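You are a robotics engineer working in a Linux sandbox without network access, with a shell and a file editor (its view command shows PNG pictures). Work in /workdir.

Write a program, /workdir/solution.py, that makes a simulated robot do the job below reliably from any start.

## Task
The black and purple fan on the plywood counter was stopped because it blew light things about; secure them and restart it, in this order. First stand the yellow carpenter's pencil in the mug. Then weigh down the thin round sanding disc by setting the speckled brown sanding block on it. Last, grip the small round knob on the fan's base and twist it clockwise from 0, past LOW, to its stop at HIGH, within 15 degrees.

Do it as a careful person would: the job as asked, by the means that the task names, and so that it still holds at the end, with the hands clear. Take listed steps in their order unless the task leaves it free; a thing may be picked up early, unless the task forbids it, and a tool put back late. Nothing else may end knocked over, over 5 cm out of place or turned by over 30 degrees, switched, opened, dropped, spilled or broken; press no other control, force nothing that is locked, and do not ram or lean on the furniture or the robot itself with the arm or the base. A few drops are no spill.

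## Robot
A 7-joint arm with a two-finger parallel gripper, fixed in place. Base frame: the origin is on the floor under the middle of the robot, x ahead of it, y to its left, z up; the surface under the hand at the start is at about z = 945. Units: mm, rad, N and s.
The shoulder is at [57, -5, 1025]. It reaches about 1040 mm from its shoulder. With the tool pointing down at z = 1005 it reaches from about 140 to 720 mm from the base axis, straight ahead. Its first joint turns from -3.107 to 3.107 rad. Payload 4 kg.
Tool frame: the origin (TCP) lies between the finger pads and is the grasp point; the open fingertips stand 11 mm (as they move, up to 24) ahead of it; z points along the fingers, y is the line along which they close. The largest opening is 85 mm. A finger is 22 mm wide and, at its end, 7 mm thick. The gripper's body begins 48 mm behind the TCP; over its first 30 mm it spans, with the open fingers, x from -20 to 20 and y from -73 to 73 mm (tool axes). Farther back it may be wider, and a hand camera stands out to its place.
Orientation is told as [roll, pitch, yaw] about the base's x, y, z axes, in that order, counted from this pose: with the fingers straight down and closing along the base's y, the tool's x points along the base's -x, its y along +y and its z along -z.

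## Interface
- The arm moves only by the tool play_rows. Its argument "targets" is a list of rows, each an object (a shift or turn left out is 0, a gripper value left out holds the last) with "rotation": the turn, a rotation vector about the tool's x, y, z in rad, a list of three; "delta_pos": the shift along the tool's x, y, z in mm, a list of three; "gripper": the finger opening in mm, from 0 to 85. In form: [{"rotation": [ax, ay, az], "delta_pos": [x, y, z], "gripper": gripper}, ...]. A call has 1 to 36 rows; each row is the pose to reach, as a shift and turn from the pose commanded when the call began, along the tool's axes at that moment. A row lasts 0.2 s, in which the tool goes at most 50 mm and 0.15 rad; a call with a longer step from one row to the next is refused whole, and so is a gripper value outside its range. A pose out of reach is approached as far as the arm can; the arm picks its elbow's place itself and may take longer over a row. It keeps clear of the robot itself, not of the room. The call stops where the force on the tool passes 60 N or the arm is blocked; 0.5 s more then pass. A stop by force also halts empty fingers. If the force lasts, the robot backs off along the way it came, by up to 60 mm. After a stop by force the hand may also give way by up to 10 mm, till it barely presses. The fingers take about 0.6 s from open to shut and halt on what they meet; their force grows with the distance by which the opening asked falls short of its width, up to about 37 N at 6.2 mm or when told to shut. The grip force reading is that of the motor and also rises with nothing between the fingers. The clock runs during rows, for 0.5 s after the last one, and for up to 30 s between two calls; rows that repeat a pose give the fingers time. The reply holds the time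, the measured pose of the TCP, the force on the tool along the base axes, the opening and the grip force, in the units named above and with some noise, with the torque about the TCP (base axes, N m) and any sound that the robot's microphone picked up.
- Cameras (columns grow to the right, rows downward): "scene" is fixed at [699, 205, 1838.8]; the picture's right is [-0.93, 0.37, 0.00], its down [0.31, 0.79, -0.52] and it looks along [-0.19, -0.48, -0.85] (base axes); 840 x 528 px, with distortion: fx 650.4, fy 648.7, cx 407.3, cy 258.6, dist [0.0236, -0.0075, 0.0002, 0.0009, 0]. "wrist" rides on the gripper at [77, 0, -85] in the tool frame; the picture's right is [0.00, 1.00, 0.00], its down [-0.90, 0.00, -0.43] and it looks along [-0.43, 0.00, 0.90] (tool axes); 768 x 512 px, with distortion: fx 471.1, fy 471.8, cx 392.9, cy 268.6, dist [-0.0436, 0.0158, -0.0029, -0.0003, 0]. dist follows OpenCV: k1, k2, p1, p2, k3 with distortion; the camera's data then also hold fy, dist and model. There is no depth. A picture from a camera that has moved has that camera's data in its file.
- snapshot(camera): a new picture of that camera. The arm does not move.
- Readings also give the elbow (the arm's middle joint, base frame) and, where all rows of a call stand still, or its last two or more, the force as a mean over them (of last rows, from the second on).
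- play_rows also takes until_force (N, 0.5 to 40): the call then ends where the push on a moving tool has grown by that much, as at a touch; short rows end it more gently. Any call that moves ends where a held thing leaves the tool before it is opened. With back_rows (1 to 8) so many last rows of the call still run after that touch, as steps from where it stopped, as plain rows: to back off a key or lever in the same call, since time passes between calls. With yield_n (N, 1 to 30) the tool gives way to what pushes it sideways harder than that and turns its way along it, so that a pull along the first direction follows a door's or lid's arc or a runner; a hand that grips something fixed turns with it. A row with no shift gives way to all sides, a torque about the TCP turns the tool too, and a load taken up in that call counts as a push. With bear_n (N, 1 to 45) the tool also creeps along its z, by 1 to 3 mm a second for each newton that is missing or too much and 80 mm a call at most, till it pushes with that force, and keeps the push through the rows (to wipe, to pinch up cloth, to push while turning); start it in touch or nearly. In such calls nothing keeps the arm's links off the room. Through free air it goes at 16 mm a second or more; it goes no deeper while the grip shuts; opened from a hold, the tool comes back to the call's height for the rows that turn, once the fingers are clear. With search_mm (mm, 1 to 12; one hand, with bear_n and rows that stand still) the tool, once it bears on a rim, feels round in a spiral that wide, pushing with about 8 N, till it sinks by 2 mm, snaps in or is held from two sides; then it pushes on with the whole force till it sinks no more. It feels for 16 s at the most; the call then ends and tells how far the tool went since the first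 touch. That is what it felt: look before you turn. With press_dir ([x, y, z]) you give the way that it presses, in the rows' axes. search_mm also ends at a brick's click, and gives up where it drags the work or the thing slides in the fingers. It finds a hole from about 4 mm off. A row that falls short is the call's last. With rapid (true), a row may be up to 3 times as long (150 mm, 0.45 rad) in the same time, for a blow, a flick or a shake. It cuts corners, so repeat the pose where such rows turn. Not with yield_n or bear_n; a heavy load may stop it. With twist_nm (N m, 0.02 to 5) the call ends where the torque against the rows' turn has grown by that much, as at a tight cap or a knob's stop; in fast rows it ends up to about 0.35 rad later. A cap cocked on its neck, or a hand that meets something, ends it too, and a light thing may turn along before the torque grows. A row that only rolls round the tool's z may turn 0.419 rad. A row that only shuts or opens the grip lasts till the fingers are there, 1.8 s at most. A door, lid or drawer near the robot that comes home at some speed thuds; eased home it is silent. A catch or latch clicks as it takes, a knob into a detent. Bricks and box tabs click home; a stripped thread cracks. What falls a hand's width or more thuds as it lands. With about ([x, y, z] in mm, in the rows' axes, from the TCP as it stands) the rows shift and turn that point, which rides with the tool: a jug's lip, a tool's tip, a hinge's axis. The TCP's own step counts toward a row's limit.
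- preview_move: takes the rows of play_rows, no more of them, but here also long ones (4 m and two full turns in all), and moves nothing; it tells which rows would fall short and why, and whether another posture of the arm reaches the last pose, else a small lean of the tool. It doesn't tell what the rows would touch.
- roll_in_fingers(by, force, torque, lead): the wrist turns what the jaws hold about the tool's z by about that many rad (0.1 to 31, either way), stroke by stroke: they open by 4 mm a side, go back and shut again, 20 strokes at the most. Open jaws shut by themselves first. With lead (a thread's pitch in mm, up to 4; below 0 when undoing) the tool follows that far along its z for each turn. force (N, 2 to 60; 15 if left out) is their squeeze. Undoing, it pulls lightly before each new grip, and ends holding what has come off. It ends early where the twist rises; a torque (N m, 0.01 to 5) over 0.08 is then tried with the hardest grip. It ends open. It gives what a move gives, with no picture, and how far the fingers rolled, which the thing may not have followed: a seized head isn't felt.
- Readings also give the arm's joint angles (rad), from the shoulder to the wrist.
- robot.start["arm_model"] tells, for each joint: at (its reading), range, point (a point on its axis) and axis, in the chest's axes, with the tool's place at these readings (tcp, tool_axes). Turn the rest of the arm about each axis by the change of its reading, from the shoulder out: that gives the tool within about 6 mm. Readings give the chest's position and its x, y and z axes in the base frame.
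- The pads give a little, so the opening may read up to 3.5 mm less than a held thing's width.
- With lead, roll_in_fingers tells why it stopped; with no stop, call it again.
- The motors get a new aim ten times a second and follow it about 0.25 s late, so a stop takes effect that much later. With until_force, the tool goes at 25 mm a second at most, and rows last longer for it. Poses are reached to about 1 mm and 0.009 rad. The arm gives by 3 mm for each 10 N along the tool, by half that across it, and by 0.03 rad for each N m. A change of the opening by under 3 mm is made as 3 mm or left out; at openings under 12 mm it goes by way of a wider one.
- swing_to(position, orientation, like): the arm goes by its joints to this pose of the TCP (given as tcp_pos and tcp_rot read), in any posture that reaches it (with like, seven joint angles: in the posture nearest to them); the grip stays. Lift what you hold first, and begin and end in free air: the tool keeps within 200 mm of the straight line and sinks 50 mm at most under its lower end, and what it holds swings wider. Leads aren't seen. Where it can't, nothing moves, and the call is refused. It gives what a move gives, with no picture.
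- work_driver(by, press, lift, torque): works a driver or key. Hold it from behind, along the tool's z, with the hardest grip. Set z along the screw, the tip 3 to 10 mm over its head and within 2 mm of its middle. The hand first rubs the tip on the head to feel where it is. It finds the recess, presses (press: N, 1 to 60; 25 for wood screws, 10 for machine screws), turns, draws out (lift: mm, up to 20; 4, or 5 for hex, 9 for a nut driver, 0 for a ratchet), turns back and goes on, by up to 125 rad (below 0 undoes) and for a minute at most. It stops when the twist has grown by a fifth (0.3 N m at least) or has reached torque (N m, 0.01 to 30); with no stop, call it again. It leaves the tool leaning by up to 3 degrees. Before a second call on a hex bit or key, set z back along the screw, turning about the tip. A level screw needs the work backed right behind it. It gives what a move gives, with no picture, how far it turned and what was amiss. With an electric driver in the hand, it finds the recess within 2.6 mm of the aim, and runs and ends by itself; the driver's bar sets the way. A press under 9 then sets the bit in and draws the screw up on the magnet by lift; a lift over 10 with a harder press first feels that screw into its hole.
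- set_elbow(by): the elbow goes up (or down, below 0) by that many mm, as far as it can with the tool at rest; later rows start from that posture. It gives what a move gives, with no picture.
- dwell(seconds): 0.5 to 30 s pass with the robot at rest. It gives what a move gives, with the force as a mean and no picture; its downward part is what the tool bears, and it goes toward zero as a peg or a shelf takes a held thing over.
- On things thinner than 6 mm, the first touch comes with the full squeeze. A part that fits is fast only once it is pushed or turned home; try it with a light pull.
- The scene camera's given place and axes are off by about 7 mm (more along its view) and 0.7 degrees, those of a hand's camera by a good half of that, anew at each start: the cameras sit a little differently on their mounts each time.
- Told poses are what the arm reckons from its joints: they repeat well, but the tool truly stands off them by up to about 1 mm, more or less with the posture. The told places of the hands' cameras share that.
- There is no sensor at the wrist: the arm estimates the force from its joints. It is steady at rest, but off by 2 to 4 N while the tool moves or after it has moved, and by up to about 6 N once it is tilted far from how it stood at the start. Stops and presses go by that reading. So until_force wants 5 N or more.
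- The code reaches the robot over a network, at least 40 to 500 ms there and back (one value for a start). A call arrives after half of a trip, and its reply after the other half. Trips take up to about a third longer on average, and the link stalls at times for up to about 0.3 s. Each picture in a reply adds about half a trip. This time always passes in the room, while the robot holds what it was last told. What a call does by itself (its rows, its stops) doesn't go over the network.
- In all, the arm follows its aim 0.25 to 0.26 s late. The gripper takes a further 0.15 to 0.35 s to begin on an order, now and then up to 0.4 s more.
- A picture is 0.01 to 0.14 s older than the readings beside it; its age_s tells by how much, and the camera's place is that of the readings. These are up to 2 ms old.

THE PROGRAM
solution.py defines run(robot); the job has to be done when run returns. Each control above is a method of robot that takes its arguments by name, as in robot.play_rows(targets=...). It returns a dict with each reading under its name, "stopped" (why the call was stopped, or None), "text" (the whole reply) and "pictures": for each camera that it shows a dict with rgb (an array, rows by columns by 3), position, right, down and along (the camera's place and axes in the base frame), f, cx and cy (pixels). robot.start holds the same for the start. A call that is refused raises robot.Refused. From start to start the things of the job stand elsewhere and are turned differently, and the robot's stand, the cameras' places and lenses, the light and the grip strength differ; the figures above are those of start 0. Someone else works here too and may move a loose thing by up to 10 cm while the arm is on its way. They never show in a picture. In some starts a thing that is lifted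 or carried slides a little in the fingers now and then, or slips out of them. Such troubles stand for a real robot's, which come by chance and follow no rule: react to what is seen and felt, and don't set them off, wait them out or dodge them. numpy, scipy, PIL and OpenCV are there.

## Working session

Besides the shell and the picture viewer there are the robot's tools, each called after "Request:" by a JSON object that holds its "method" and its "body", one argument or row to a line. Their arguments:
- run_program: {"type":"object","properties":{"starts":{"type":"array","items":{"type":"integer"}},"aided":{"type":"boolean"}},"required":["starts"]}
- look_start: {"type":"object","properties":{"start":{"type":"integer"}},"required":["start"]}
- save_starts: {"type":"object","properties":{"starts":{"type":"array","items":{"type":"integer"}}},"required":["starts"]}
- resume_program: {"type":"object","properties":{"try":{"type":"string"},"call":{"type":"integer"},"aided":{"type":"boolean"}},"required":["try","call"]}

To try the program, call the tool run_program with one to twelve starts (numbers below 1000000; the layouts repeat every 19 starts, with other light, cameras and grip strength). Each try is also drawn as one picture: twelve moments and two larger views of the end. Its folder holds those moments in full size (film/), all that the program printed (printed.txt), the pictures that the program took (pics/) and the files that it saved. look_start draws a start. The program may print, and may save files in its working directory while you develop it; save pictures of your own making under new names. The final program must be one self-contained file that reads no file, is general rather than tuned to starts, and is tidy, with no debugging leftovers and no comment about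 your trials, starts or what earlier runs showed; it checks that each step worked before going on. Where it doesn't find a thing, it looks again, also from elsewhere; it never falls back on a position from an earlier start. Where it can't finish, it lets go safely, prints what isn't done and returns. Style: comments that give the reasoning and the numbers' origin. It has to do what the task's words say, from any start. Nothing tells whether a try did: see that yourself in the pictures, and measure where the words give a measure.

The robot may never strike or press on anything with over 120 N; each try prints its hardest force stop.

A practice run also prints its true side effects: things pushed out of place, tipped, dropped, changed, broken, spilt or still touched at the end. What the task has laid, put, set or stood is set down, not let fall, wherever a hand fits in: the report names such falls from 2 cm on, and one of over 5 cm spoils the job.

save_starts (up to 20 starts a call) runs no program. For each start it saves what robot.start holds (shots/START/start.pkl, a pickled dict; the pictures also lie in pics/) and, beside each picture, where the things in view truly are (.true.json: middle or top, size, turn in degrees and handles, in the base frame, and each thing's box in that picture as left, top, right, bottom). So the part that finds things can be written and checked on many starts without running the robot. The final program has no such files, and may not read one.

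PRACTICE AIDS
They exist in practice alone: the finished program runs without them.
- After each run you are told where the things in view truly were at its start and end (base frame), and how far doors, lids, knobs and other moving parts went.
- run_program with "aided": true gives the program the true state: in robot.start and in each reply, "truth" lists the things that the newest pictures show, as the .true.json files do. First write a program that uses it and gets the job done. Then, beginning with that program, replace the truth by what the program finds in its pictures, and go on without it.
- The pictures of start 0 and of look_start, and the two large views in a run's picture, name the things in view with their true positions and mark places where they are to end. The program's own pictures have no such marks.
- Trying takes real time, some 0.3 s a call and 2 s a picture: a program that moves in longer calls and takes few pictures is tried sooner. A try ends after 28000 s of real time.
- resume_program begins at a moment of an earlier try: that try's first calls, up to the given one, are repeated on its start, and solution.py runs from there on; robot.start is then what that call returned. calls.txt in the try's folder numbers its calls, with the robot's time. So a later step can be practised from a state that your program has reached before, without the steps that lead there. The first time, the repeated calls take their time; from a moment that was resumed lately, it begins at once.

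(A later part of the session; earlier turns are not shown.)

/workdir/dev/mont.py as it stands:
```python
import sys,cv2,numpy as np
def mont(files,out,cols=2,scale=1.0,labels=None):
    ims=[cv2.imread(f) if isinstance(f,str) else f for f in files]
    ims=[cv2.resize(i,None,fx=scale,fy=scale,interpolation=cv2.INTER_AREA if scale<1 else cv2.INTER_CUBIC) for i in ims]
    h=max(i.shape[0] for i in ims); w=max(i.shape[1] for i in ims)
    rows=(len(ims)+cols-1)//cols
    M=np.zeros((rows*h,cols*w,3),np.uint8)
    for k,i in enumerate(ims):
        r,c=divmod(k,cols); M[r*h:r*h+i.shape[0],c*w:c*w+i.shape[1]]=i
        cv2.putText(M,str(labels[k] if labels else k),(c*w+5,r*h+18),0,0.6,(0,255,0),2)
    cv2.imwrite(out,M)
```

View /workdir/dev/m1.png

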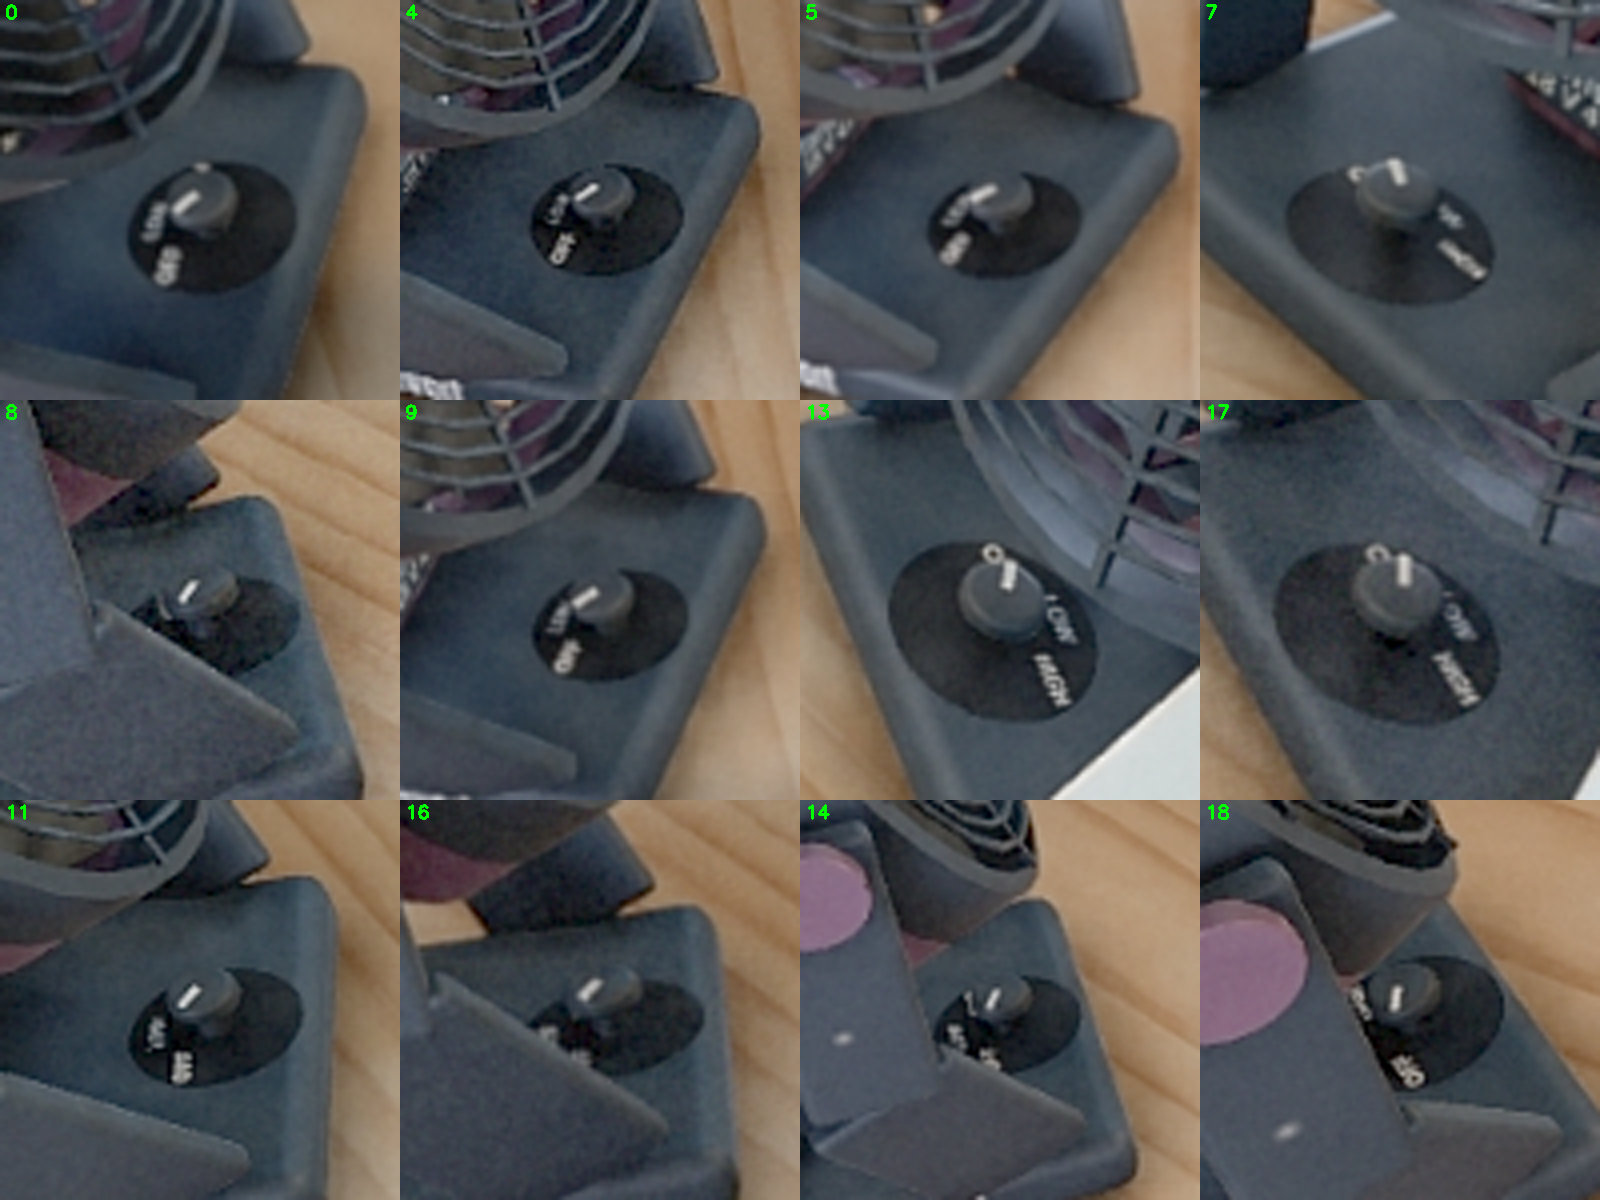

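View /workdir/dev/m2.png

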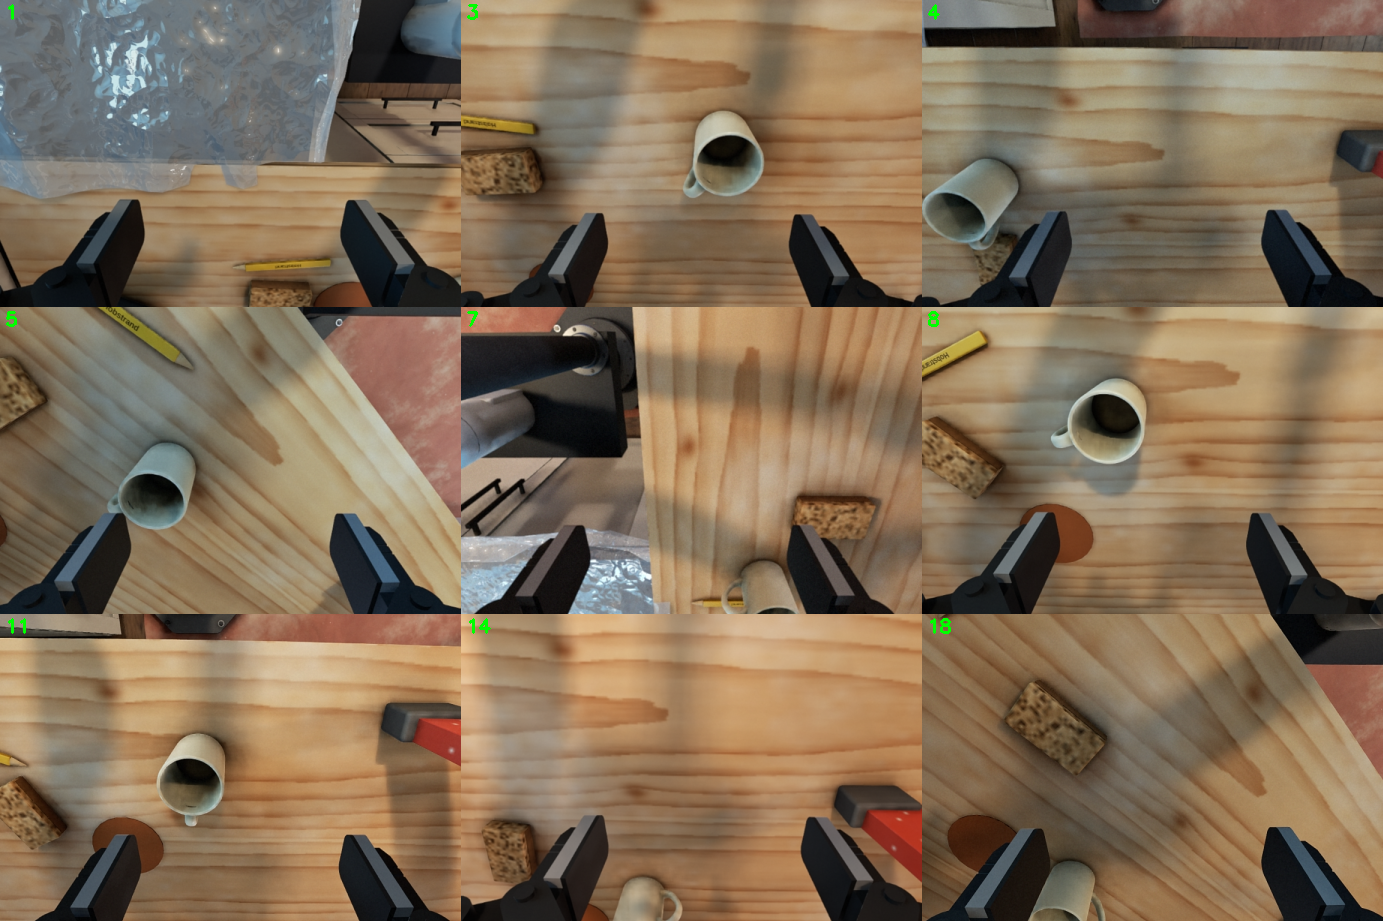

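Request:
{"method": "look_start", "body": {
  "start": 7
}}

```text
time: 0.0
tcp_pos: [-1.8, 376.1, 1231.4]
tcp_rot: [0.002, 0.0, 0.0]
contact_force: [0.0, 0.0, 0.0]
moment: [0.0, 0.0, 0.0]
grip_width: 85.3
grip_force: 0.1
joint angles: [1.035, 0.394, -1.253, 1.007, 0.408, 1.972, 1.045]
elbow: [147.8, 129.0, 1415.1]
chest position: [-0.2, 0.2, 1024.9]
chest axes: [[1.0, -0.0002, 0.0], [0.0002, 1.0, 0.0], [0.0, 0.0, 1.0]]
pictures: runs/002_start7/pics/000_scene.png, runs/002_start7/pics/000_wrist.png
```

```bash
cd /workdir; cat > dev/lib0.py <<'E'
import numpy as np, cv2, pickle
from scipy.spatial.transform import Rotation as Rot
R0=np.diag([-1.,1.,-1.]); UP=np.array([0,0,1.])
def rotv(v): return Rot.from_rotvec(np.asarray(v,float)).as_matrix()
def logr(R): return Rot.from_matrix(R).as_rotvec()
def unit(v): v=np.asarray(v,float); return v/np.linalg.norm(v)
def pose_of(r): return np.array(r['tcp_pos'],float), Rot.from_euler('xyz',r['tcp_rot']).as_matrix()@R0
def rpy(R): return Rot.from_matrix(R@R0).as_euler('xyz').tolist()
def hd(a): return np.array([np.cos(a),np.sin(a),0.])
def tool(az,lean):
    "fingers lean from straight down toward az; camera on the az side (on top)"
    z=np.sin(lean)*hd(az)-np.cos(lean)*UP; x=np.cos(lean)*hd(az)+np.sin(lean)*UP
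    return np.column_stack([x,np.cross(z,x),z])
class Kin:
    def __init__(s,st):
        m=st['arm_model']; s.q0=np.array(m['at']); s.lim=np.array(m['range']); s.pt=np.array(m['point'])+np.array(st['chest position'])
        s.ax=np.array([unit(a) for a in m['axis']]); s.p=np.array(m['tcp'])+np.array(st['chest position'])
        s.R=Rot.from_matrix(np.array(m['tool_axes']).T).as_matrix()
    def fk(s,q):
        R=np.eye(3); t=np.zeros(3); P=[];A=[]
        for i in range(7):
            P.append(R@s.pt[i]+t); A.append(R@s.ax[i])
            Ri=rotv(s.ax[i]*(q[i]-s.q0[i])); t=t+R@(s.pt[i]-Ri@s.pt[i]); R=R@Ri
        return R@s.p+t,R@s.R,np.array(P),np.array(A)
    def ik(s,p,R,q=None):
        if q is None:
            w=p-310*R[:,2]-s.pt[0]; q=np.array([np.arctan2(w[1],w[0]),.5,0,1.,0,1.3,0])
        q=np.array(q,float)
        for _ in range(100):
            pp,RR,P,A=s.fk(q); e=np.r_[p-pp,300*logr(R@RR.T),-100*q[2]]
            J=np.vstack([np.cross(A,pp-P).T,300*A.T,100*np.eye(7)[2]])
            d=np.linalg.solve(J.T@J+100*np.eye(7),J.T@e); d*=min(1,.3/max(np.abs(d).max(),1e-9))
            q=np.clip(q+d,s.lim[:,0],s.lim[:,1])
            if np.abs(d).max()<1e-4: break
        return q,np.linalg.norm(e[:6])
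class Arm:
    def __init__(s,robot):
        s.r=robot; s.last=robot.start; s.kin=Kin(robot.start) if 'arm_model' in robot.start else None
    @property
    def pose(s): return pose_of(s.last)
    def show(s,tag=''):
        l=s.last; print(tag,'t',l['time'],l['tcp_pos'],l['tcp_rot'],'F',l['contact_force'],'M',l['moment'],'w',l['grip_width'],l['grip_force'],'q',l['joint angles'],l['stopped'],list(l.get('pictures',{})))
    def move(s,p,R,grip=None,step=40,turn=.13,**kw):
        p0,R0_=s.pose; v=logr(R0_.T@R); d=R0_.T@(p-p0)
        n=int(max(1,np.ceil(np.linalg.norm(d)/step),np.ceil(np.linalg.norm(v)/turn)))
        n=min(n,36)
        rows=[dict(rotation=(v*k/n).tolist(),delta_pos=(d*k/n).tolist()) for k in range(1,n+1)]
        if grip is not None:
            for r in rows: r['gripper']=grip
        s.last=s.r.play_rows(targets=rows,**kw); return s.last
    def swing(s,p,R):
        q,e=s.kin.ik(p,R); print('ik',q.round(2),round(e,1))
        s.last=s.r.swing_to(position=list(map(float,p)),orientation=rpy(R),like=q.tolist()); return s.last
    def snap(s,cam='wrist'):
        r=s.r.snapshot(camera=cam); return r['pictures'][cam]
CAMP=np.array([77.,0,-85.]); CAMT=np.arctan2(.43,.90)
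def look(target,az,tilt,dist):
    "camera axis leans by tilt from straight down toward az"
    R=tool(az,tilt+CAMT); d=np.sin(tilt)*hd(az)-np.cos(tilt)*UP
    return np.asarray(target)-dist*d-R@CAMP,R
def truth(r):
    return {o['name']:o for o in r['truth']} if isinstance(r['truth'],list) else r['truth']
E
cat > dev/ex1.py <<'E'
def run(robot):
    a=Arm(robot); print(robot.start['truth'])
    T=robot.start['truth']; T=T['things'] if isinstance(T,dict) else T
    k=np.array([o for o in T if 'dial' in o['name']][0]['centre'])
    az=np.arctan2(k[1],k[0]-60)
    p,R=a.pose
    az0=np.arctan2(p[1],p[0]-60)
    a.swing(np.array([60,0,1250.])+350*hd(az0),tool(az0,0)); a.show(); print(a.last['text'])
    for (daz,tilt,dist,dz) in [(0,.7,480,80),(-.35,.7,480,80),(.35,.7,480,80),(0,.9,450,120),(0,.6,330,0),(-.4,.6,330,0),(.4,.6,330,0),(0,.6,230,0)]:
        p,R=look(k+[0,0,dz],az+daz,tilt,dist)
        print(a.kin.ik(p,R))
        a.move(p,R); a.show(); 
        a.snap()
    print(a.last['text'])
    a.snap('scene')
E
cat dev/lib0.py dev/ex1.py > solution.py
python3 - <<'E'
import sys; sys.path.insert(0,'/workdir/dev')
from lib0 import *
for i in [0,3,7]:
    st=pickle.load(open(f'/workdir/shots/{i}/start.pkl','rb'))
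    k=Kin(st); p,R=pose_of(st); pp,RR,P,A=k.fk(st['joint angles']); print(p,pp,logr(R@RR.T))
    w=st['pictures']['wrist']; print(R.T@(w['position']-p), R.T@w['along'],R.T@w['right'])
    pp,RR,P,A=k.fk(np.zeros(7)); print(pp.round(1),RR.round(2),P.round(1),A.round(2))
    print(k.ik(np.array([500,0,1100.]),tool(0,0)))
E
```

```text
[ 271.4 -260.4 1230.8] [ 271.12358078 -260.57570562 1230.25115033] [-5.66532396e-05  2.85172311e-05  4.59882751e-04]
[ 76.36569509  -0.13615675 -83.2491566 ] [-4.29997086e-01  6.42136123e-04  9.02856308e-01] [ 9.10199060e-04  1.00001319e+00 -9.81459055e-05]
[6.0000e+01 1.3000e+00 2.0693e+03] [[-1. -0. -0.]
 [ 0. -1. -0.]
 [-0. -0.  1.]] [[ 6.0000e+01  0.0000e+00  8.9630e+02]
 [ 6.0100e+01 -5.4000e+00  1.0247e+03]
 [ 6.0000e+01 -1.1800e+01  1.2350e+03]
 [ 6.0000e+01 -5.4000e+00  1.4455e+03]
 [ 6.0000e+01  1.0000e+00  1.6539e+03]
 [ 6.0000e+01  1.2000e+00  1.7598e+03]
 [ 6.0000e+01  1.3000e+00  1.9273e+03]] [[ 0.  0.  1.]
 [ 0.  1.  0.]
 [-0. -0. -1.]
 [-0.  1.  0.]
 [-0.  0. -1.]
 [ 0.  1.  0.]
 [ 0.  0. -1.]]
(array([-3.08132443e-03,  3.04498619e-01,  1.82116622e-09,  1.31925183e+00,
       -7.77507271e-05,  1.51791731e+00,  3.06741620e-03]), np.float64(0.00013918917588610563))
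[ 373.1   50.6 1231.1] [ 372.9128677    50.91792635 1230.94019855] [ 0.00038841 -0.00074516 -0.00046719]
[ 76.33749411   0.4469989  -81.85283859] [-4.29894674e-01  5.63400024e-04  9.02961595e-01] [ 9.99798667e-04  1.00000000e+00 -1.01999800e-04]
[6.0200e+01 1.3000e+00 2.0693e+03] [[-1. -0.  0.]
 [ 0. -1.  0.]
 [ 0.  0.  1.]] [[ 6.0000e+01 -1.0000e-01  8.9630e+02]
 [ 6.0000e+01 -5.4000e+00  1.0247e+03]
 [ 6.0000e+01 -1.1800e+01  1.2350e+03]
 [ 6.0100e+01 -5.4000e+00  1.4455e+03]
 [ 6.0000e+01  9.0000e-01  1.6539e+03]
 [ 6.0000e+01  1.2000e+00  1.7598e+03]
 [ 6.0100e+01  1.3000e+00  1.9273e+03]] [[ 0.  0.  1.]
 [-0.  1.  0.]
 [ 0. -0. -1.]
 [ 0.  1. -0.]
 [-0. -0. -1.]
 [ 0.  1.  0.]
 [-0. -0. -1.]]
(array([-2.96839209e-03,  3.04491436e-01,  1.91853003e-09,  1.31930741e+00,
       -4.04171335e-05,  1.51765401e+00,  2.97732011e-03]), np.float64(0.00014204196559315072))
[  -1.8  376.1 1231.4] [  -2.22849723  376.06506594 1231.82421868] [ 0.00032578 -0.00054752  0.00084625]
[ 77.3          0.26679969 -83.3996332 ] [-0.4305     -0.0010052   0.90259979] [3.00000000e-04 9.99999400e-01 1.30000007e-03]
[5.9700e+01 1.6000e+00 2.0695e+03] [[-1. -0. -0.]
 [ 0. -1.  0.]
 [-0.  0.  1.]] [[ 5.9800e+01  2.0000e-01  8.9650e+02]
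 [ 5.9800e+01 -5.1000e+00  1.0249e+03]
 [ 5.9800e+01 -1.1500e+01  1.2353e+03]
 [ 5.9700e+01 -5.1000e+00  1.4457e+03]
 [ 5.9800e+01  1.3000e+00  1.6542e+03]
 [ 5.9800e+01  1.5000e+00  1.7600e+03]
 [ 5.9700e+01  1.6000e+00  1.9274e+03]] [[ 0.  0.  1.]
 [-0.  1.  0.]
 [-0. -0. -1.]
 [-0.  1. -0.]
 [ 0. -0. -1.]
 [-0.  1. -0.]
 [ 0. -0. -1.]]
(array([-3.69606510e-03,  3.04838118e-01,  2.01019752e-09,  1.31933646e+00,
       -5.67745487e-05,  1.51746001e+00,  3.64411525e-03]), np.float64(0.00013923328568979956))
```

Request:
{"method": "run_program", "body": {
  "starts": [13],
  "aided": true
}}

```text
start 13: the program ran to its end; ended at 36 s after 18 calls; force stops 0; side effects: none; picture: runs/003_start13/film.png
truly, at the start (base frame, mm): carpenter pencil middle [372.0, -313.0, 948.0], turned -119.0 degrees; mug middle [496.0, 40.0, 992.0], turned -65.0 degrees; sanding block middle [599.0, -186.0, 960.0], turned -64.0 degrees; spare sanding disc middle [753.0, -167.0, 946.0], turned 38.0 degrees; jobsite fan speed dial middle [552.0, -512.0, 995.0], turned to 0.0 degrees (shut 0.0, open 120.0)
truly, at the end (base frame, mm): carpenter pencil middle [372.0, -313.0, 948.0], turned -119.0 degrees; mug middle [496.0, 40.0, 992.0], turned -65.0 degrees; sanding block middle [599.0, -186.0, 960.0], turned -64.0 degrees; spare sanding disc middle [753.0, -167.0, 946.0], turned 38.0 degrees; jobsite fan speed dial middle [552.0, -512.0, 995.0], turned to 0.0 degrees (shut 0.0, open 120.0); jobsite fan middle [605.0, -540.0, 1083.0], turned -118.0 degrees; jobsite fan rotor middle [603.0, -539.0, 1201.0], turned to 0.0 degrees (shut 0.0, open 360.0); jobsite fan head middle [610.0, -543.0, 1197.0], turned to 27.0 degrees (shut -20.0, open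 60.0); battery pack middle [659.0, -566.0, 1005.0], turned -118.0 degrees
truly, parts that move: jobsite fan speed dial turns from 0 (shut) to 120 (open) degrees: 0 at the start, 0 to 0 on the way, 0 at the end; jobsite fan rotor turns from 0 (shut) to 360 (open) degrees: 0 at the start, 0 to 0 on the way, 0 at the end; jobsite fan head turns from -20 (shut) to 60 (open) degrees: 27 at the start, 27 to 27 on the way, 27 at the end
1.086, 1.187, -1.311] None []
(array([-1.56745612e+00, -9.88713824e-02, -7.75286543e-08,  1.60363251e+00,
       -1.07849628e+00,  1.18631233e+00,  1.30618423e+00]), np.float64(0.0008079291830936127))
 t 18.0 [315.4, -397.2, 1336.3] [0.002, 1.143, 2.689] F [1.4, 2.0, -3.3] M [-0.25, -0.49, -0.27] w 85.2 0.0 q [0.785, -0.97, 0.665, 1.614, 1.038, 1.145, -0.281] None []
(array([-8.16144367e-01, -4.72540296e-01,  2.03828114e-05,  2.13780390e+00,
       -8.11520368e-02,  1.31191904e-01,  8.28332739e-02]), np.float64(0.002604121767528264))
 t 20.2 [353.2, -304.7, 1301.1] [-0.007, 1.346, 2.33] F [0.9, 1.7, -2.9] M [-0.31, -0.51, -0.01] w 85.2 0.0 q [-0.173, -0.524, 0.276, 2.143, 1.295, 0.428, -1.218] None []
(array([-8.09797317e-01,  1.32834355e-02, -2.39083584e-07,  1.99148940e+00,
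       -4.28683179e-02,  9.13282189e-02,  4.49055368e-02]), np.float64(0.002029901769341241))
 t 23.0 [448.0, -402.3, 1158.6] [-0.005, 1.049, 2.332] F [1.1, 1.6, -1.6] M [-0.23, -0.29, -0.03] w 85.2 0.0 q [0.595, -0.072, 1.367, 2.019, 0.639, 0.106, -0.593] None []
(array([-3.41395729e-01,  1.78156996e-01,  4.73264590e-08,  1.80259855e+00,
        1.22664253e+00,  7.73833340e-01, -1.63698469e+00]), np.float64(0.0003252342365447432))
 t 25.4 [497.1, -370.4, 1158.4] [0.009, 1.047, 1.941] F [0.0, 0.3, -1.8] M [-0.26, -0.33, 0.01] w 85.2 0.0 q [0.52, 0.265, 1.084, 1.827, 0.915, 0.532, -1.414] None []
(array([-1.27512116e+00,  1.78108154e-01, -4.46900961e-08,  1.80481242e+00,
       -1.22815585e+00,  7.78397662e-01,  1.64235421e+00]), np.float64(0.00029000400127500626))
 t 32.3 [412.4, -453.1, 1158.0] [-0.014, 1.046, 2.728] F [0.1, 0.8, -3.6] M [-0.3, -0.52, -0.02] w 85.2 0.1 q [-2.129, 1.004, -1.908, 1.772, 1.197, 0.717, -0.304] None []
(array([-8.09048738e-01,  2.54036267e-01, -9.13176686e-07,  2.01130120e+00,
        1.92838506e-02, -1.69356574e-01, -1.71606027e-02]), np.float64(0.0008535968742611197))
 t 35.0 [486.6, -444.3, 1075.0] [0.006, 1.051, 2.342] F [-0.4, 0.4, -2.3] M [-0.24, -0.56, 0.16] w 85.2 0.0 q [-1.717, 0.717, -1.436, 1.986, 2.004, 0.766, -1.611] None []
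time: 35.0
tcp_pos: [486.6, -444.3, 1075.0]
tcp_rot: [0.006, 1.051, 2.342]
contact_force: [-0.4, 0.4, -2.3]
moment: [-0.24, -0.56, 0.16]
grip_width: 85.2
grip_force: 0.0
joint angles: [-1.717, 0.717, -1.436, 1.986, 2.004, 0.766, -1.611]
elbow: [10.1, -267.0, 1346.0]
joints allow a turn about the tool's z of: [2.269, -6.109]
chest position: [0.1, 0.0, 1024.8]
chest axes: [[1.0, 0.0, 0.0], [0.0, 1.0, 0.0], [0.0, 0.0, 1.0]]
```

```bash
cd /workdir; ls runs/003_start13 runs/003_start13/pics; head -c 3500 runs/003_start13/printed.txt; cat runs/003_start13/calls.txt; python3 -c "
import sys,glob; sys.path.insert(0,'dev')
from mont import *
mont(sorted(glob.glob('runs/003_start13/pics/*wrist.png'))[-8:],'dev/m1.png',3,0.8)
"
```

```text
runs/003_start13:
calls.txt
film
film.png
pics
printed.txt
solution.py

runs/003_start13/pics:
000_scene.json
000_scene.png
000_wrist.json
000_wrist.png
004_wrist.json
004_wrist.png
007_wrist.json
007_wrist.png
009_wrist.json
009_wrist.png
011_wrist.json
011_wrist.png
014_wrist.json
014_wrist.png
016_wrist.json
016_wrist.png
019_wrist.json
019_wrist.png
021_wrist.json
021_wrist.png
022_scene.json
022_scene.png
[{'name': 'carpenter pencil', 'centre': [372.0, -313.0, 948.0], 'size': [150.0, 15.0, 7.0], 'yaw': -119.0, 'tilt': 0, 'foot_top_z': [945.0, 952.0]}, {'name': 'mug', 'centre': [496.0, 40.0, 992.0], 'size': [116.0, 78.0, 95.0], 'yaw': -65.0, 'tilt': 0, 'foot_top_z': [945.0, 1040.0], 'handles': [[518.0, -9.0, 1000.0]]}, {'name': 'sanding block', 'centre': [599.0, -186.0, 960.0], 'size': [110.0, 62.0, 30.0], 'yaw': -64.0, 'tilt': 0, 'foot_top_z': [945.0, 975.0]}, {'name': 'spare sanding disc', 'centre': [753.0, -167.0, 946.0], 'size': [125.0, 125.0, 2.0], 'yaw': 38.0, 'tilt': 0, 'foot_top_z': [945.0, 947.0]}, {'name': 'jobsite fan speed dial',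 'centre': [552.0, -512.0, 995.0], 'handles': [[552.0, -512.0, 999.0]], 'moves': 'turns', 'axis': [0.0, 0.0, -1.0], 'pivot': [552.0, -512.0, 980.0], 'now': 0.0, 'shut_open': [0.0, 120.0]}]
ik [-0.18  0.14  0.    1.05 -0.    1.96  0.  ] 0.0
 t 9.3 [405.1, -61.6, 1250.2] [0.002, 0.0, 2.962] F [0.3, -1.5, 0.3] M [0.27, 0.06, 0.0] w 85.2 0.0 q [-0.178, 0.141, 0.0, 1.044, 0.002, 1.957, -0.002] None []
time: 9.3
tcp_pos: [405.1, -61.6, 1250.2]
tcp_rot: [0.002, 0.0, 2.962]
contact_force: [0.3, -1.5, 0.3]
moment: [0.27, 0.06, 0.0]
grip_width: 85.2
grip_force: 0.0
joint angles: [-0.178, 0.141, 0.0, 1.044, 0.002, 1.957, -0.002]
elbow: [117.0, -16.0, 1441.2]
chest position: [0.1, 0.0, 1024.8]
chest axes: [[1.0, 0.0, 0.0], [0.0, 1.0, 0.0], [0.0, 0.0, 1.0]]
(array([-8.13286375e-01, -3.55728447e-01,  1.30503596e-06,  1.78167883e+00,
       -1.35884614e-02,  5.70114433e-01,  1.46845049e-02]), np.float64(0.0007674524028379489))
 t 12.1 [369.2, -321.7, 1336.5] [-0.009, 1.145, 2.335] F [0.8, 2.2, -2.0] M [-0.23, -0.43, -0.1] w 85.2 0.0 q [-0.48, -0.372, 0.183, 1.787, 0.293, 0.59, -0.25] None []
(array([-5.14225890e-02, -9.88652250e-02,  1.02961117e-07,  1.60161404e+00,
        1.07554449e+00,  1.17979510e+00, -1.30010599e+00]), np.float64(0.0007672813139359626))
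 t 15.6 [446.7, -270.9, 1336.1] [0.004, 1.148, 1.985] F [-1.0, 0.1, -2.5] M [-0.4, -0.39, 0.24] w 85.2 0.0 q [-0.024, -0.094, 0.021, 1.602, 1.086, 1.187, -1.311] None []
(array([-1.56745612e+00, -9.88713824e-02, -7.75286543e-08,  1.60363251e+00,
       -1.07849628e+00,  1.18631233e+00,  1.30618423e+00]), np.float64(0.0008079291830936127))
 t 18.0 [315.4, -397.2, 1336.3] [0.002, 1.143, 2.689] F [1.4, 2.0, -3.3] M [-0.25, -0.49, -0.27] w 85.2 0.0 q [0.785, -0.97, 0.665, 1.614, 1.038, 1.145, -0.281] None []
(array([-8.16144367e-01, -4.72540296e-01,  2.03828114e-05,  2.13780390e+00,
       -8.11520368e-02,  1.31191904e-01,  8.28332739e-02]), np.float64(0.002604121767528264))
 t 20.2 [353.2, -304.7, 1301.1] [-0.007, 1.346, 2.33] F [0.9, 1.7, -2.9] M [-0.31, -0.51, -0.01] w 85.2 0.0 q [-0.173, -0.524, 0.276, 2.143, 1.295, 0.428, -1.218] None []
(array([-8.09797317e-01,  1.32834355e-02, -2.39083584e-07,  1.99148940e+00,
       -4.28683179e-02,  9.13282189e-02,  4.49055368e-02]), np.float64(0.002029901769341241))
 t 23.0 [448.0, -402.3, 1158.6] [-0.005, 1.049, 2.332] F [1.1, 1.6, -1.6] M [-0.23, -0.29, -0.03] w 85.2 0.0 q [0.595, -0.072, 1.367, 2.019, 0.639, 0.106, -0.593] None []
(array([-3.41395729e-01,  1.78156996e-01,  4.73264590e-08,  1.80259855e+00,
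        1.22664253e+00,  7.73833340e-01, -1.63698469e+00]), np.float64(0.0003252342365447432))
 t 25.4 [497.1, -370.4, 1158.4] [0.009, 1.047, 1.941] F [0.0, 0.3, -1.8] M [-0.26, -0.33, 0.01] w 85.2 0.0 q [0.52, 0.265, 1.084, 1.827, 0.915, 0.532, -1.414] None []
(array([-1.27512116e+00,  1.78108154e-01, -4.46900961e-08,1 9.3 s swing_to
2 12.1 s play_rows
3 12.3 s snapshot
4 15.6 s play_rows
5 15.8 s snapshot
6 18.0 s play_rows
7 18.2 s snapshot
8 20.2 s play_rows
9 20.4 s snapshot
10 23.0 s play_rows
11 23.2 s snapshot
12 25.4 s play_rows
13 25.7 s snapshot
14 32.3 s play_rows
15 32.5 s snapshot
16 35.0 s play_rows
17 35.2 s snapshot
18 35.6 s snapshot
```

View /workdir/dev/m1.png

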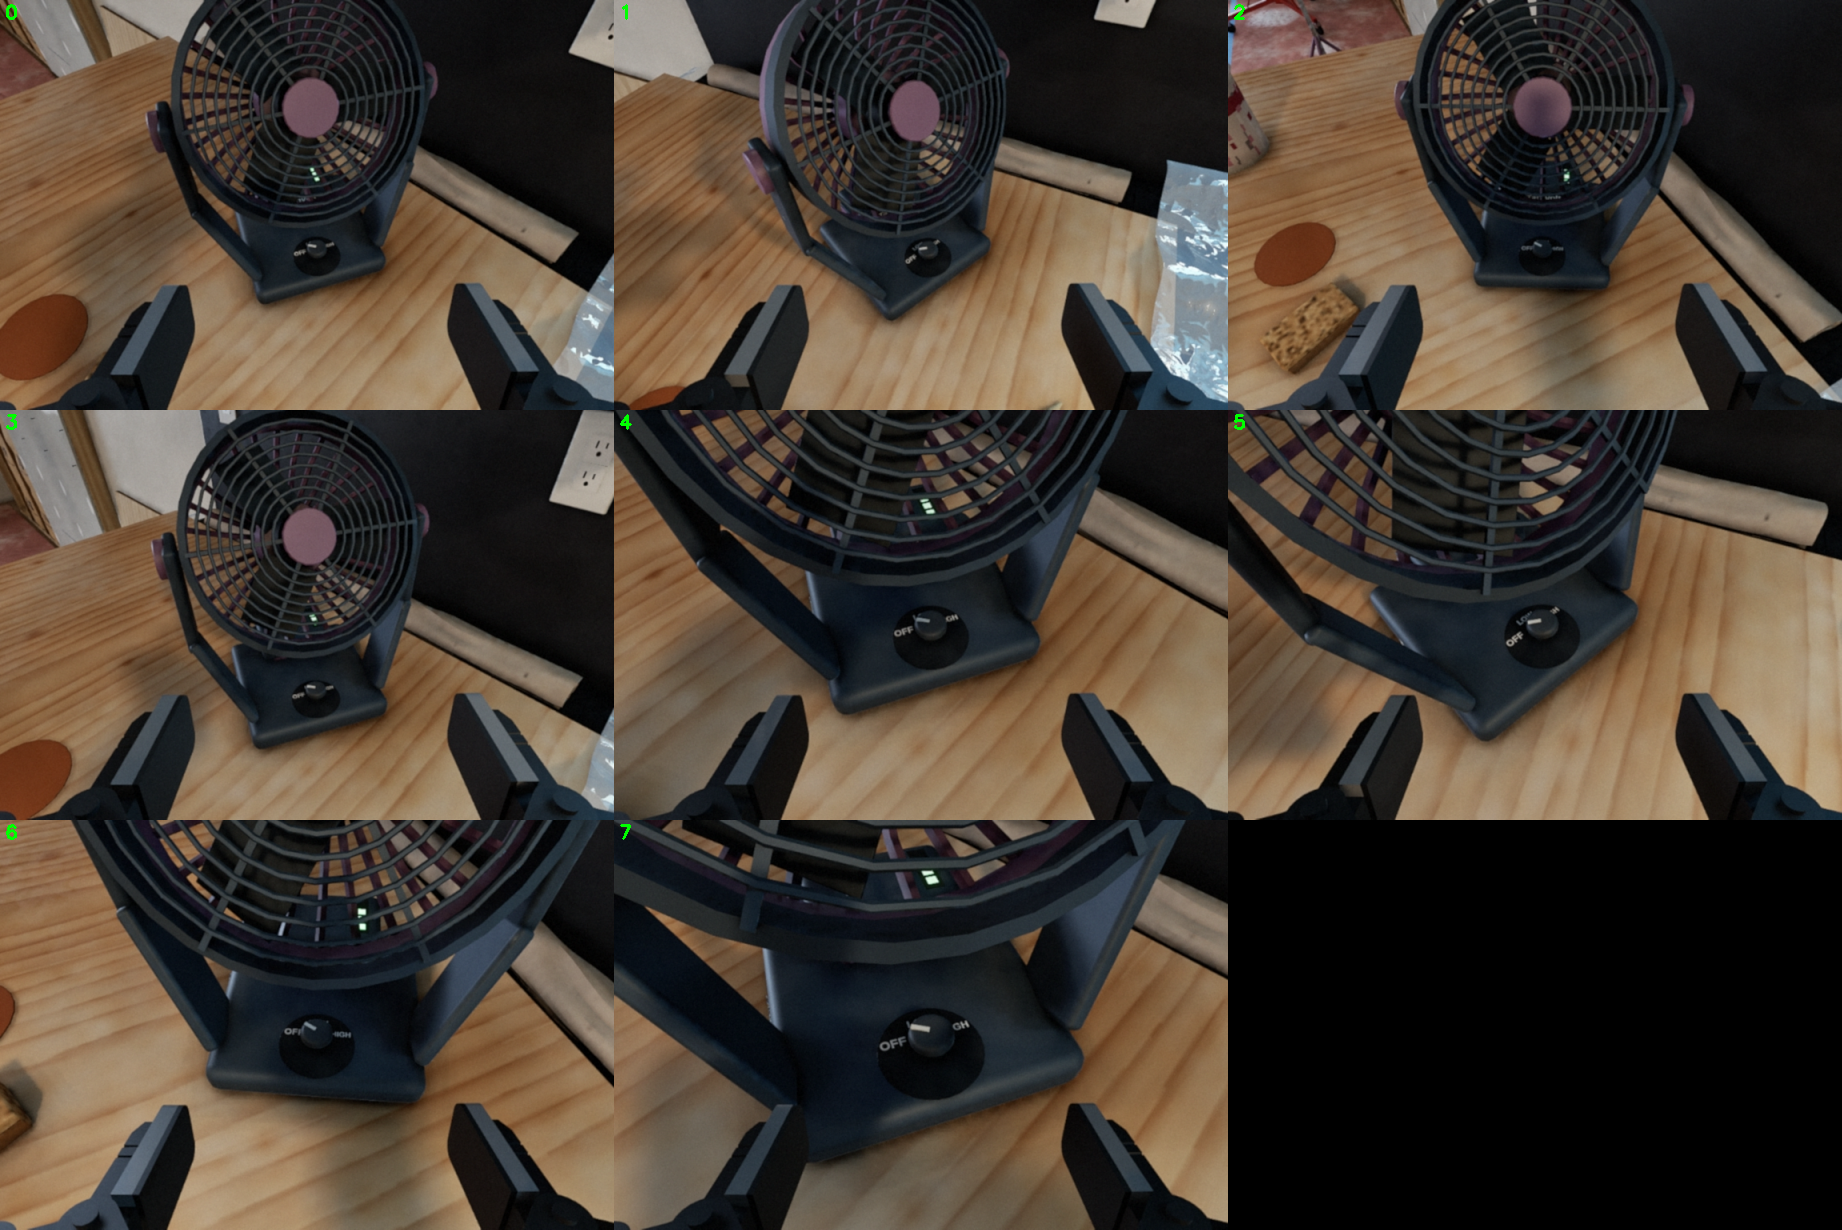

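View /workdir/runs/003_start13/film.png

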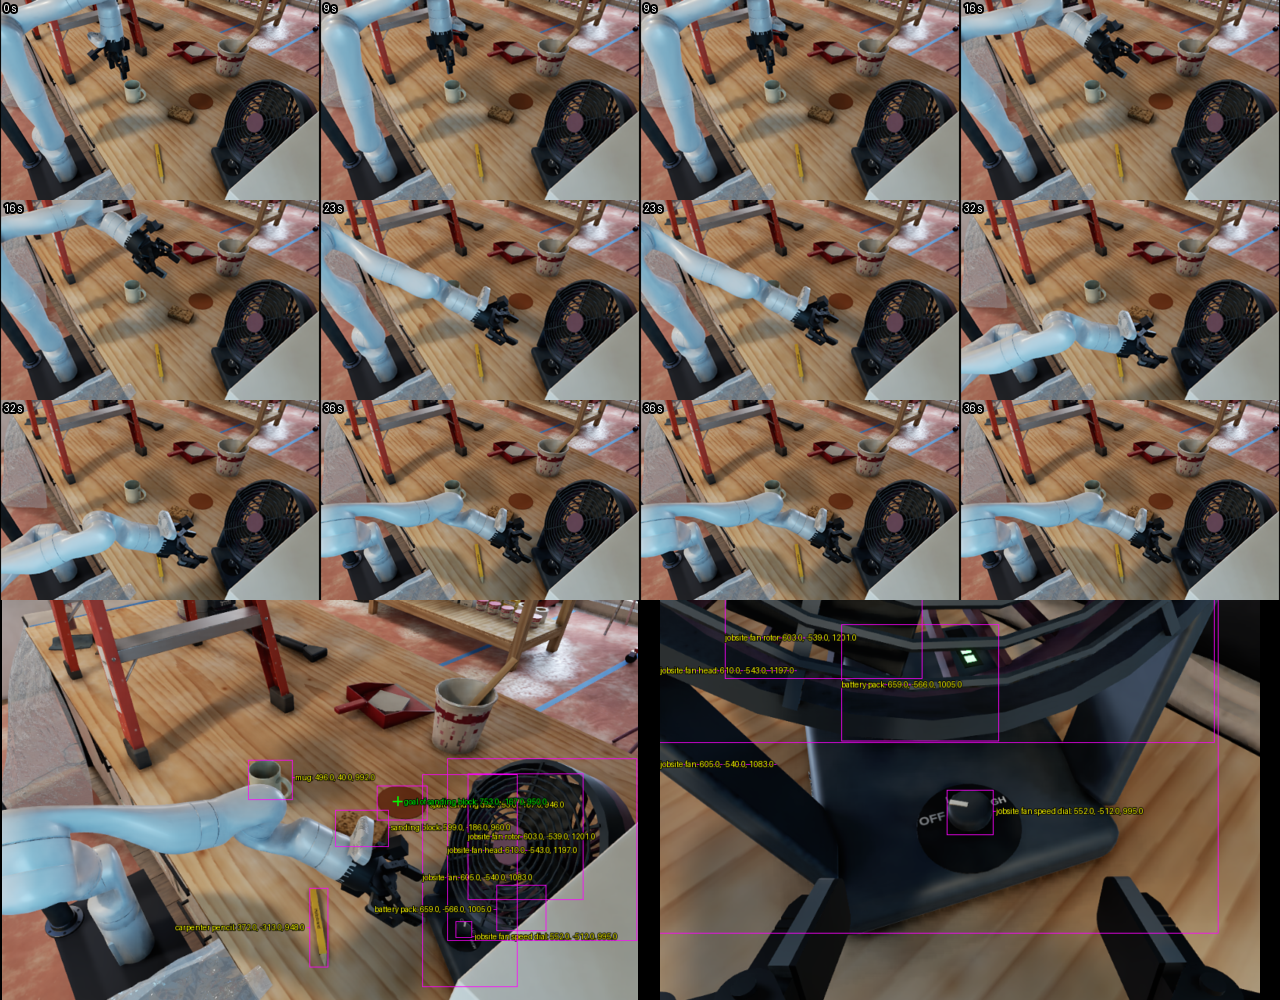

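```bash
cd /workdir; cat > dev/cam.py <<'E'
import numpy as np, cv2, json
class Cam:
    def __init__(s,d):
        s.rgb=d['rgb']; s.pos=np.array(d['position'],float)
        s.R=np.array([d['right'],d['down'],d['along']],float)
        s.K=np.array([[d['f'],0,d['cx']],[0,d.get('fy',d['f']),d['cy']],[0,0,1.]]); s.dist=np.array(d.get('dist',np.zeros(5)),float)
    def proj(s,P):
        P=np.asarray(P,float); c=(P-s.pos)@s.R.T
        x=c[...,0]/c[...,2]; y=c[...,1]/c[...,2]; r2=x*x+y*y; k1,k2,p1,p2,k3=s.dist
        g=1+r2*(k1+r2*(k2+r2*k3))
        u=x*g+2*p1*x*y+p2*(r2+2*x*x); v=y*g+p1*(r2+2*y*y)+2*p2*x*y
        return np.stack([s.K[0,0]*u+s.K[0,2],s.K[1,1]*v+s.K[1,2]],-1)
    def ray(s,uv):
        n=cv2.undistortPoints(np.asarray(uv,float).reshape(-1,1,2),s.K,s.dist).reshape(-1,2)
        d=np.c_[n,np.ones(len(n))]@s.R
        return (d/np.linalg.norm(d,axis=1,keepdims=True)).reshape(np.shape(uv)[:-1]+(3,))
    def on(s,uv,z):
        d=s.ray(uv); return s.pos+d*((z-s.pos[2])/d[...,2])[...,None]
def load(png):
    d=json.load(open(png[:-4]+'.json')); d['rgb']=cv2.imread(png)[...,::-1].copy(); return Cam(d)
def tri(obs):
    A=np.zeros((3,3));b=np.zeros(3)
    for c,uv in obs:
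        d=c.ray(np.array(uv,float)); M=np.eye(3)-np.outer(d,d); A+=M;b+=M@c.pos
    X=np.linalg.solve(A,b); return X,[np.round(np.linalg.norm(c.proj(X)-uv),1) for c,uv in obs]
E
python3 - <<'E'
import sys,glob; sys.path.insert(0,'/workdir/dev')
from cam import *
fs=sorted(glob.glob('/workdir/runs/003_start13/pics/*wrist.png'))[-8:]
C=[load(f) for f in fs]
def m(k,x,y): return (C[k],((x-(k%3)*614)/.8,(y-(k//3)*410)/.8))
az=np.radians(-28); F=np.array([[np.cos(az),np.sin(az),0],[-np.sin(az),np.cos(az),0],[0,0,1]])
def rep(n,*o):
    X,e=tri(o); print(n,(F@(X-[552,-512,0])).round(1),e)
rep('hub',m(0,311,108),m(1,915,110),m(2,1542,107),m(3,309,536))
rep('knobtop',m(0,317,246),m(1,928,247),m(2,1542,246),m(3,315,690),m(4,930,622),m(5,1543,623),m(6,317,1028),m(7,931,1029))
rep('dial',m(4,931,637),m(5,1542,636),m(6,317,1046),m(7,931,1052))
rep('pivL',m(0,154,132),m(1,759,172),m(2,1401,102),m(3,160,559))
rep('spoke L end',m(4,837,566),m(5,1487,592),m(6,204,948),m(7,750,925))
rep('spoke R end',m(4,1046,520),m(6,429,955),m(7,1137,852))
rep('base FL',m(4,843,712),m(5,1485,739),m(6,208,1085))
rep('base FR',m(4,1037,652),m(5,1637,612),m(6,424,1098),m(7,1081,1065))
rep('yoke L elbow',m(4,698,562),m(5,1308,636),m(6,119,910))
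rep('yoke R foot',m(4,1033,617),m(5,1627,588),m(6,424,1063),m(7,1078,1026))
for k in range(8): print(k,(F@(C[k].pos-[552,-512,0])).round(1))
im=C[7].rgb[...,::-1]; a=cv2.resize((255*(im[180:400,290:510]/255.)**.55).astype(np.uint8),None,fx=4,fy=4,interpolation=cv2.INTER_CUBIC)
im=C[6].rgb[...,::-1]; b=cv2.resize((255*(im[200:347,323:470]/255.)**.55).astype(np.uint8),(880,880),interpolation=cv2.INTER_CUBIC)
cv2.imwrite('/workdir/dev/m1.png',np.hstack([a,b]))
E
```

```text
hub [  20.1    0.  1219.7] [np.float64(1.1), np.float64(0.5), np.float64(0.2), np.float64(0.6)]
knobtop [-1.0000e-01 -9.0000e-01  1.0027e+03] [np.float64(1.8), np.float64(1.8), np.float64(2.1), np.float64(2.1), np.float64(1.7), np.float64(5.0), np.float64(1.9), np.float64(2.1)]
dial [ 1.000e-01 -1.800e+00  9.757e+02] [np.float64(0.5), np.float64(0.3), np.float64(0.3), np.float64(0.6)]
pivL [  49.   156.7 1204.6] [np.float64(1.1), np.float64(1.0), np.float64(1.1), np.float64(1.4)]
spoke L end [ -27.7   61.7 1115.3] [np.float64(4.3), np.float64(2.4), np.float64(0.0), np.float64(4.1)]
spoke R end [ -24.9  -67.4 1114. ] [np.float64(1.3), np.float64(5.1), np.float64(6.2)]
base FL [-39.3  92.4 961.2] [np.float64(3.2), np.float64(2.2), np.float64(2.3)]
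base FR [-34.2 -99.8 957.7] [np.float64(4.6), np.float64(2.1), np.float64(1.8), np.float64(3.9)]
yoke L elbow [  29.5  146.5 1092.5] [np.float64(0.8), np.float64(3.1), np.float64(1.8)]
yoke R foot [-18.3 -93.9 989.7] [np.float64(1.8), np.float64(1.1), np.float64(0.3), np.float64(1.7)]
0 [-294.6   96.5 1440. ]
1 [-242.2  192.4 1439.6]
2 [-307.9  -11.3 1440.9]
3 [-335.4  110.2 1393.9]
4 [-177.6   58.1 1266.5]
5 [-140.8  122.9 1265.8]
6 [-185.4  -16.6 1265.6]
7 [-123.2   41.3 1182.6]
```

View /workdir/dev/m1.png

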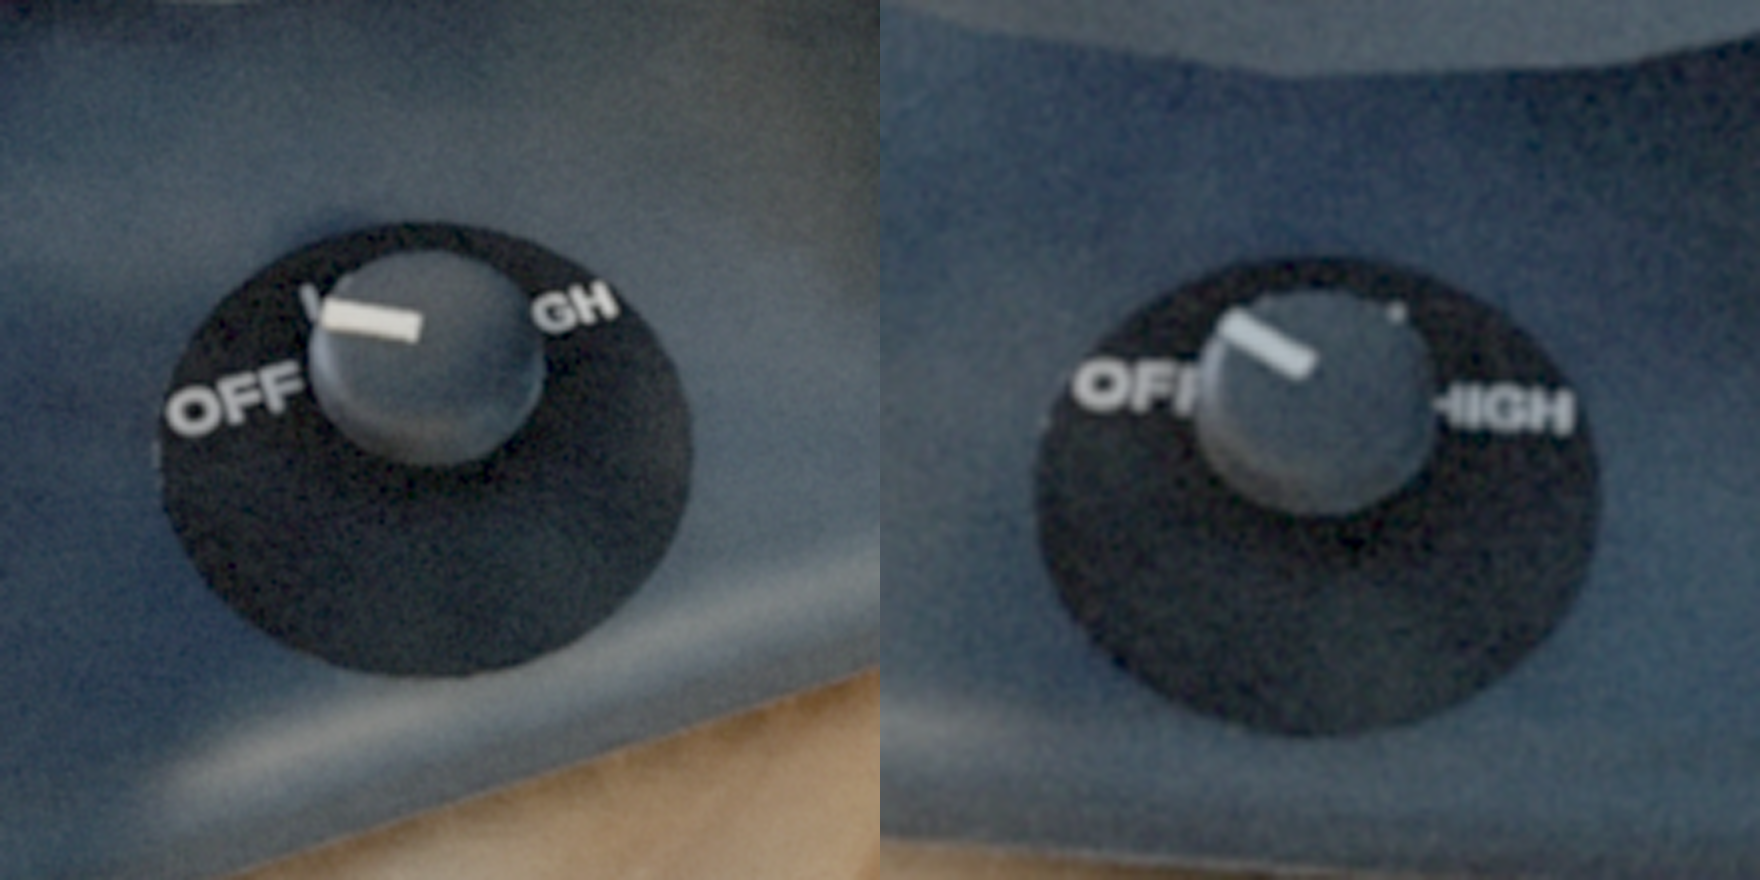

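```bash
cd /workdir; cat > dev/ex2.py <<'E'
def run(robot):
    a=Arm(robot); sc=robot.start['pictures']['scene']; log=[]
    cp=np.array(sc['position']); al=np.array(sc['along'])
    c=cp+520*al+np.array(sc['down'])*20
    # side view: tool y along the view
    y=-unit(c-cp); 
    z=unit(np.cross(y,UP)); 
    if z[1]>0: z=-z
    z=rotv(y*0.0)@z
    best=None
    for sy in (1,-1):
        for ang in np.radians(np.arange(0,360,15)):
            zz=rotv(y*ang)@z; R=np.column_stack([np.cross(sy*y,zz),sy*y,zz]); p=c+100*zz
            q,e=a.kin.ik(p,R)
            if e<1 and zz[2]<0.1:
                sc_=np.abs(q[4])+abs(q[6])
                if best is None or sc_<best[0]: best=(sc_,p,R)
    _,p,R=best
    a.swing(p,R); a.show()
    for rot,g in [(0,85),(0,15),(np.pi/2,15),(np.pi/2,40),(np.pi/2,62),(np.pi/2,85)]:
        a.move(p,R@rotv([0,0,rot]),grip=g); a.move(p,R@rotv([0,0,rot]),grip=g); a.show()
        s=a.snap('scene'); w=a.snap(); pp,RR=a.pose
        print('cam in tool',RR.T@(w['position']-pp))
        log.append((s,w,pp,RR,a.last['grip_width']))
    pickle.dump(log,open('hand.pkl','wb'))
E
cat dev/lib0.py dev/ex2.py > solution.py
```

```text
(no output)
```

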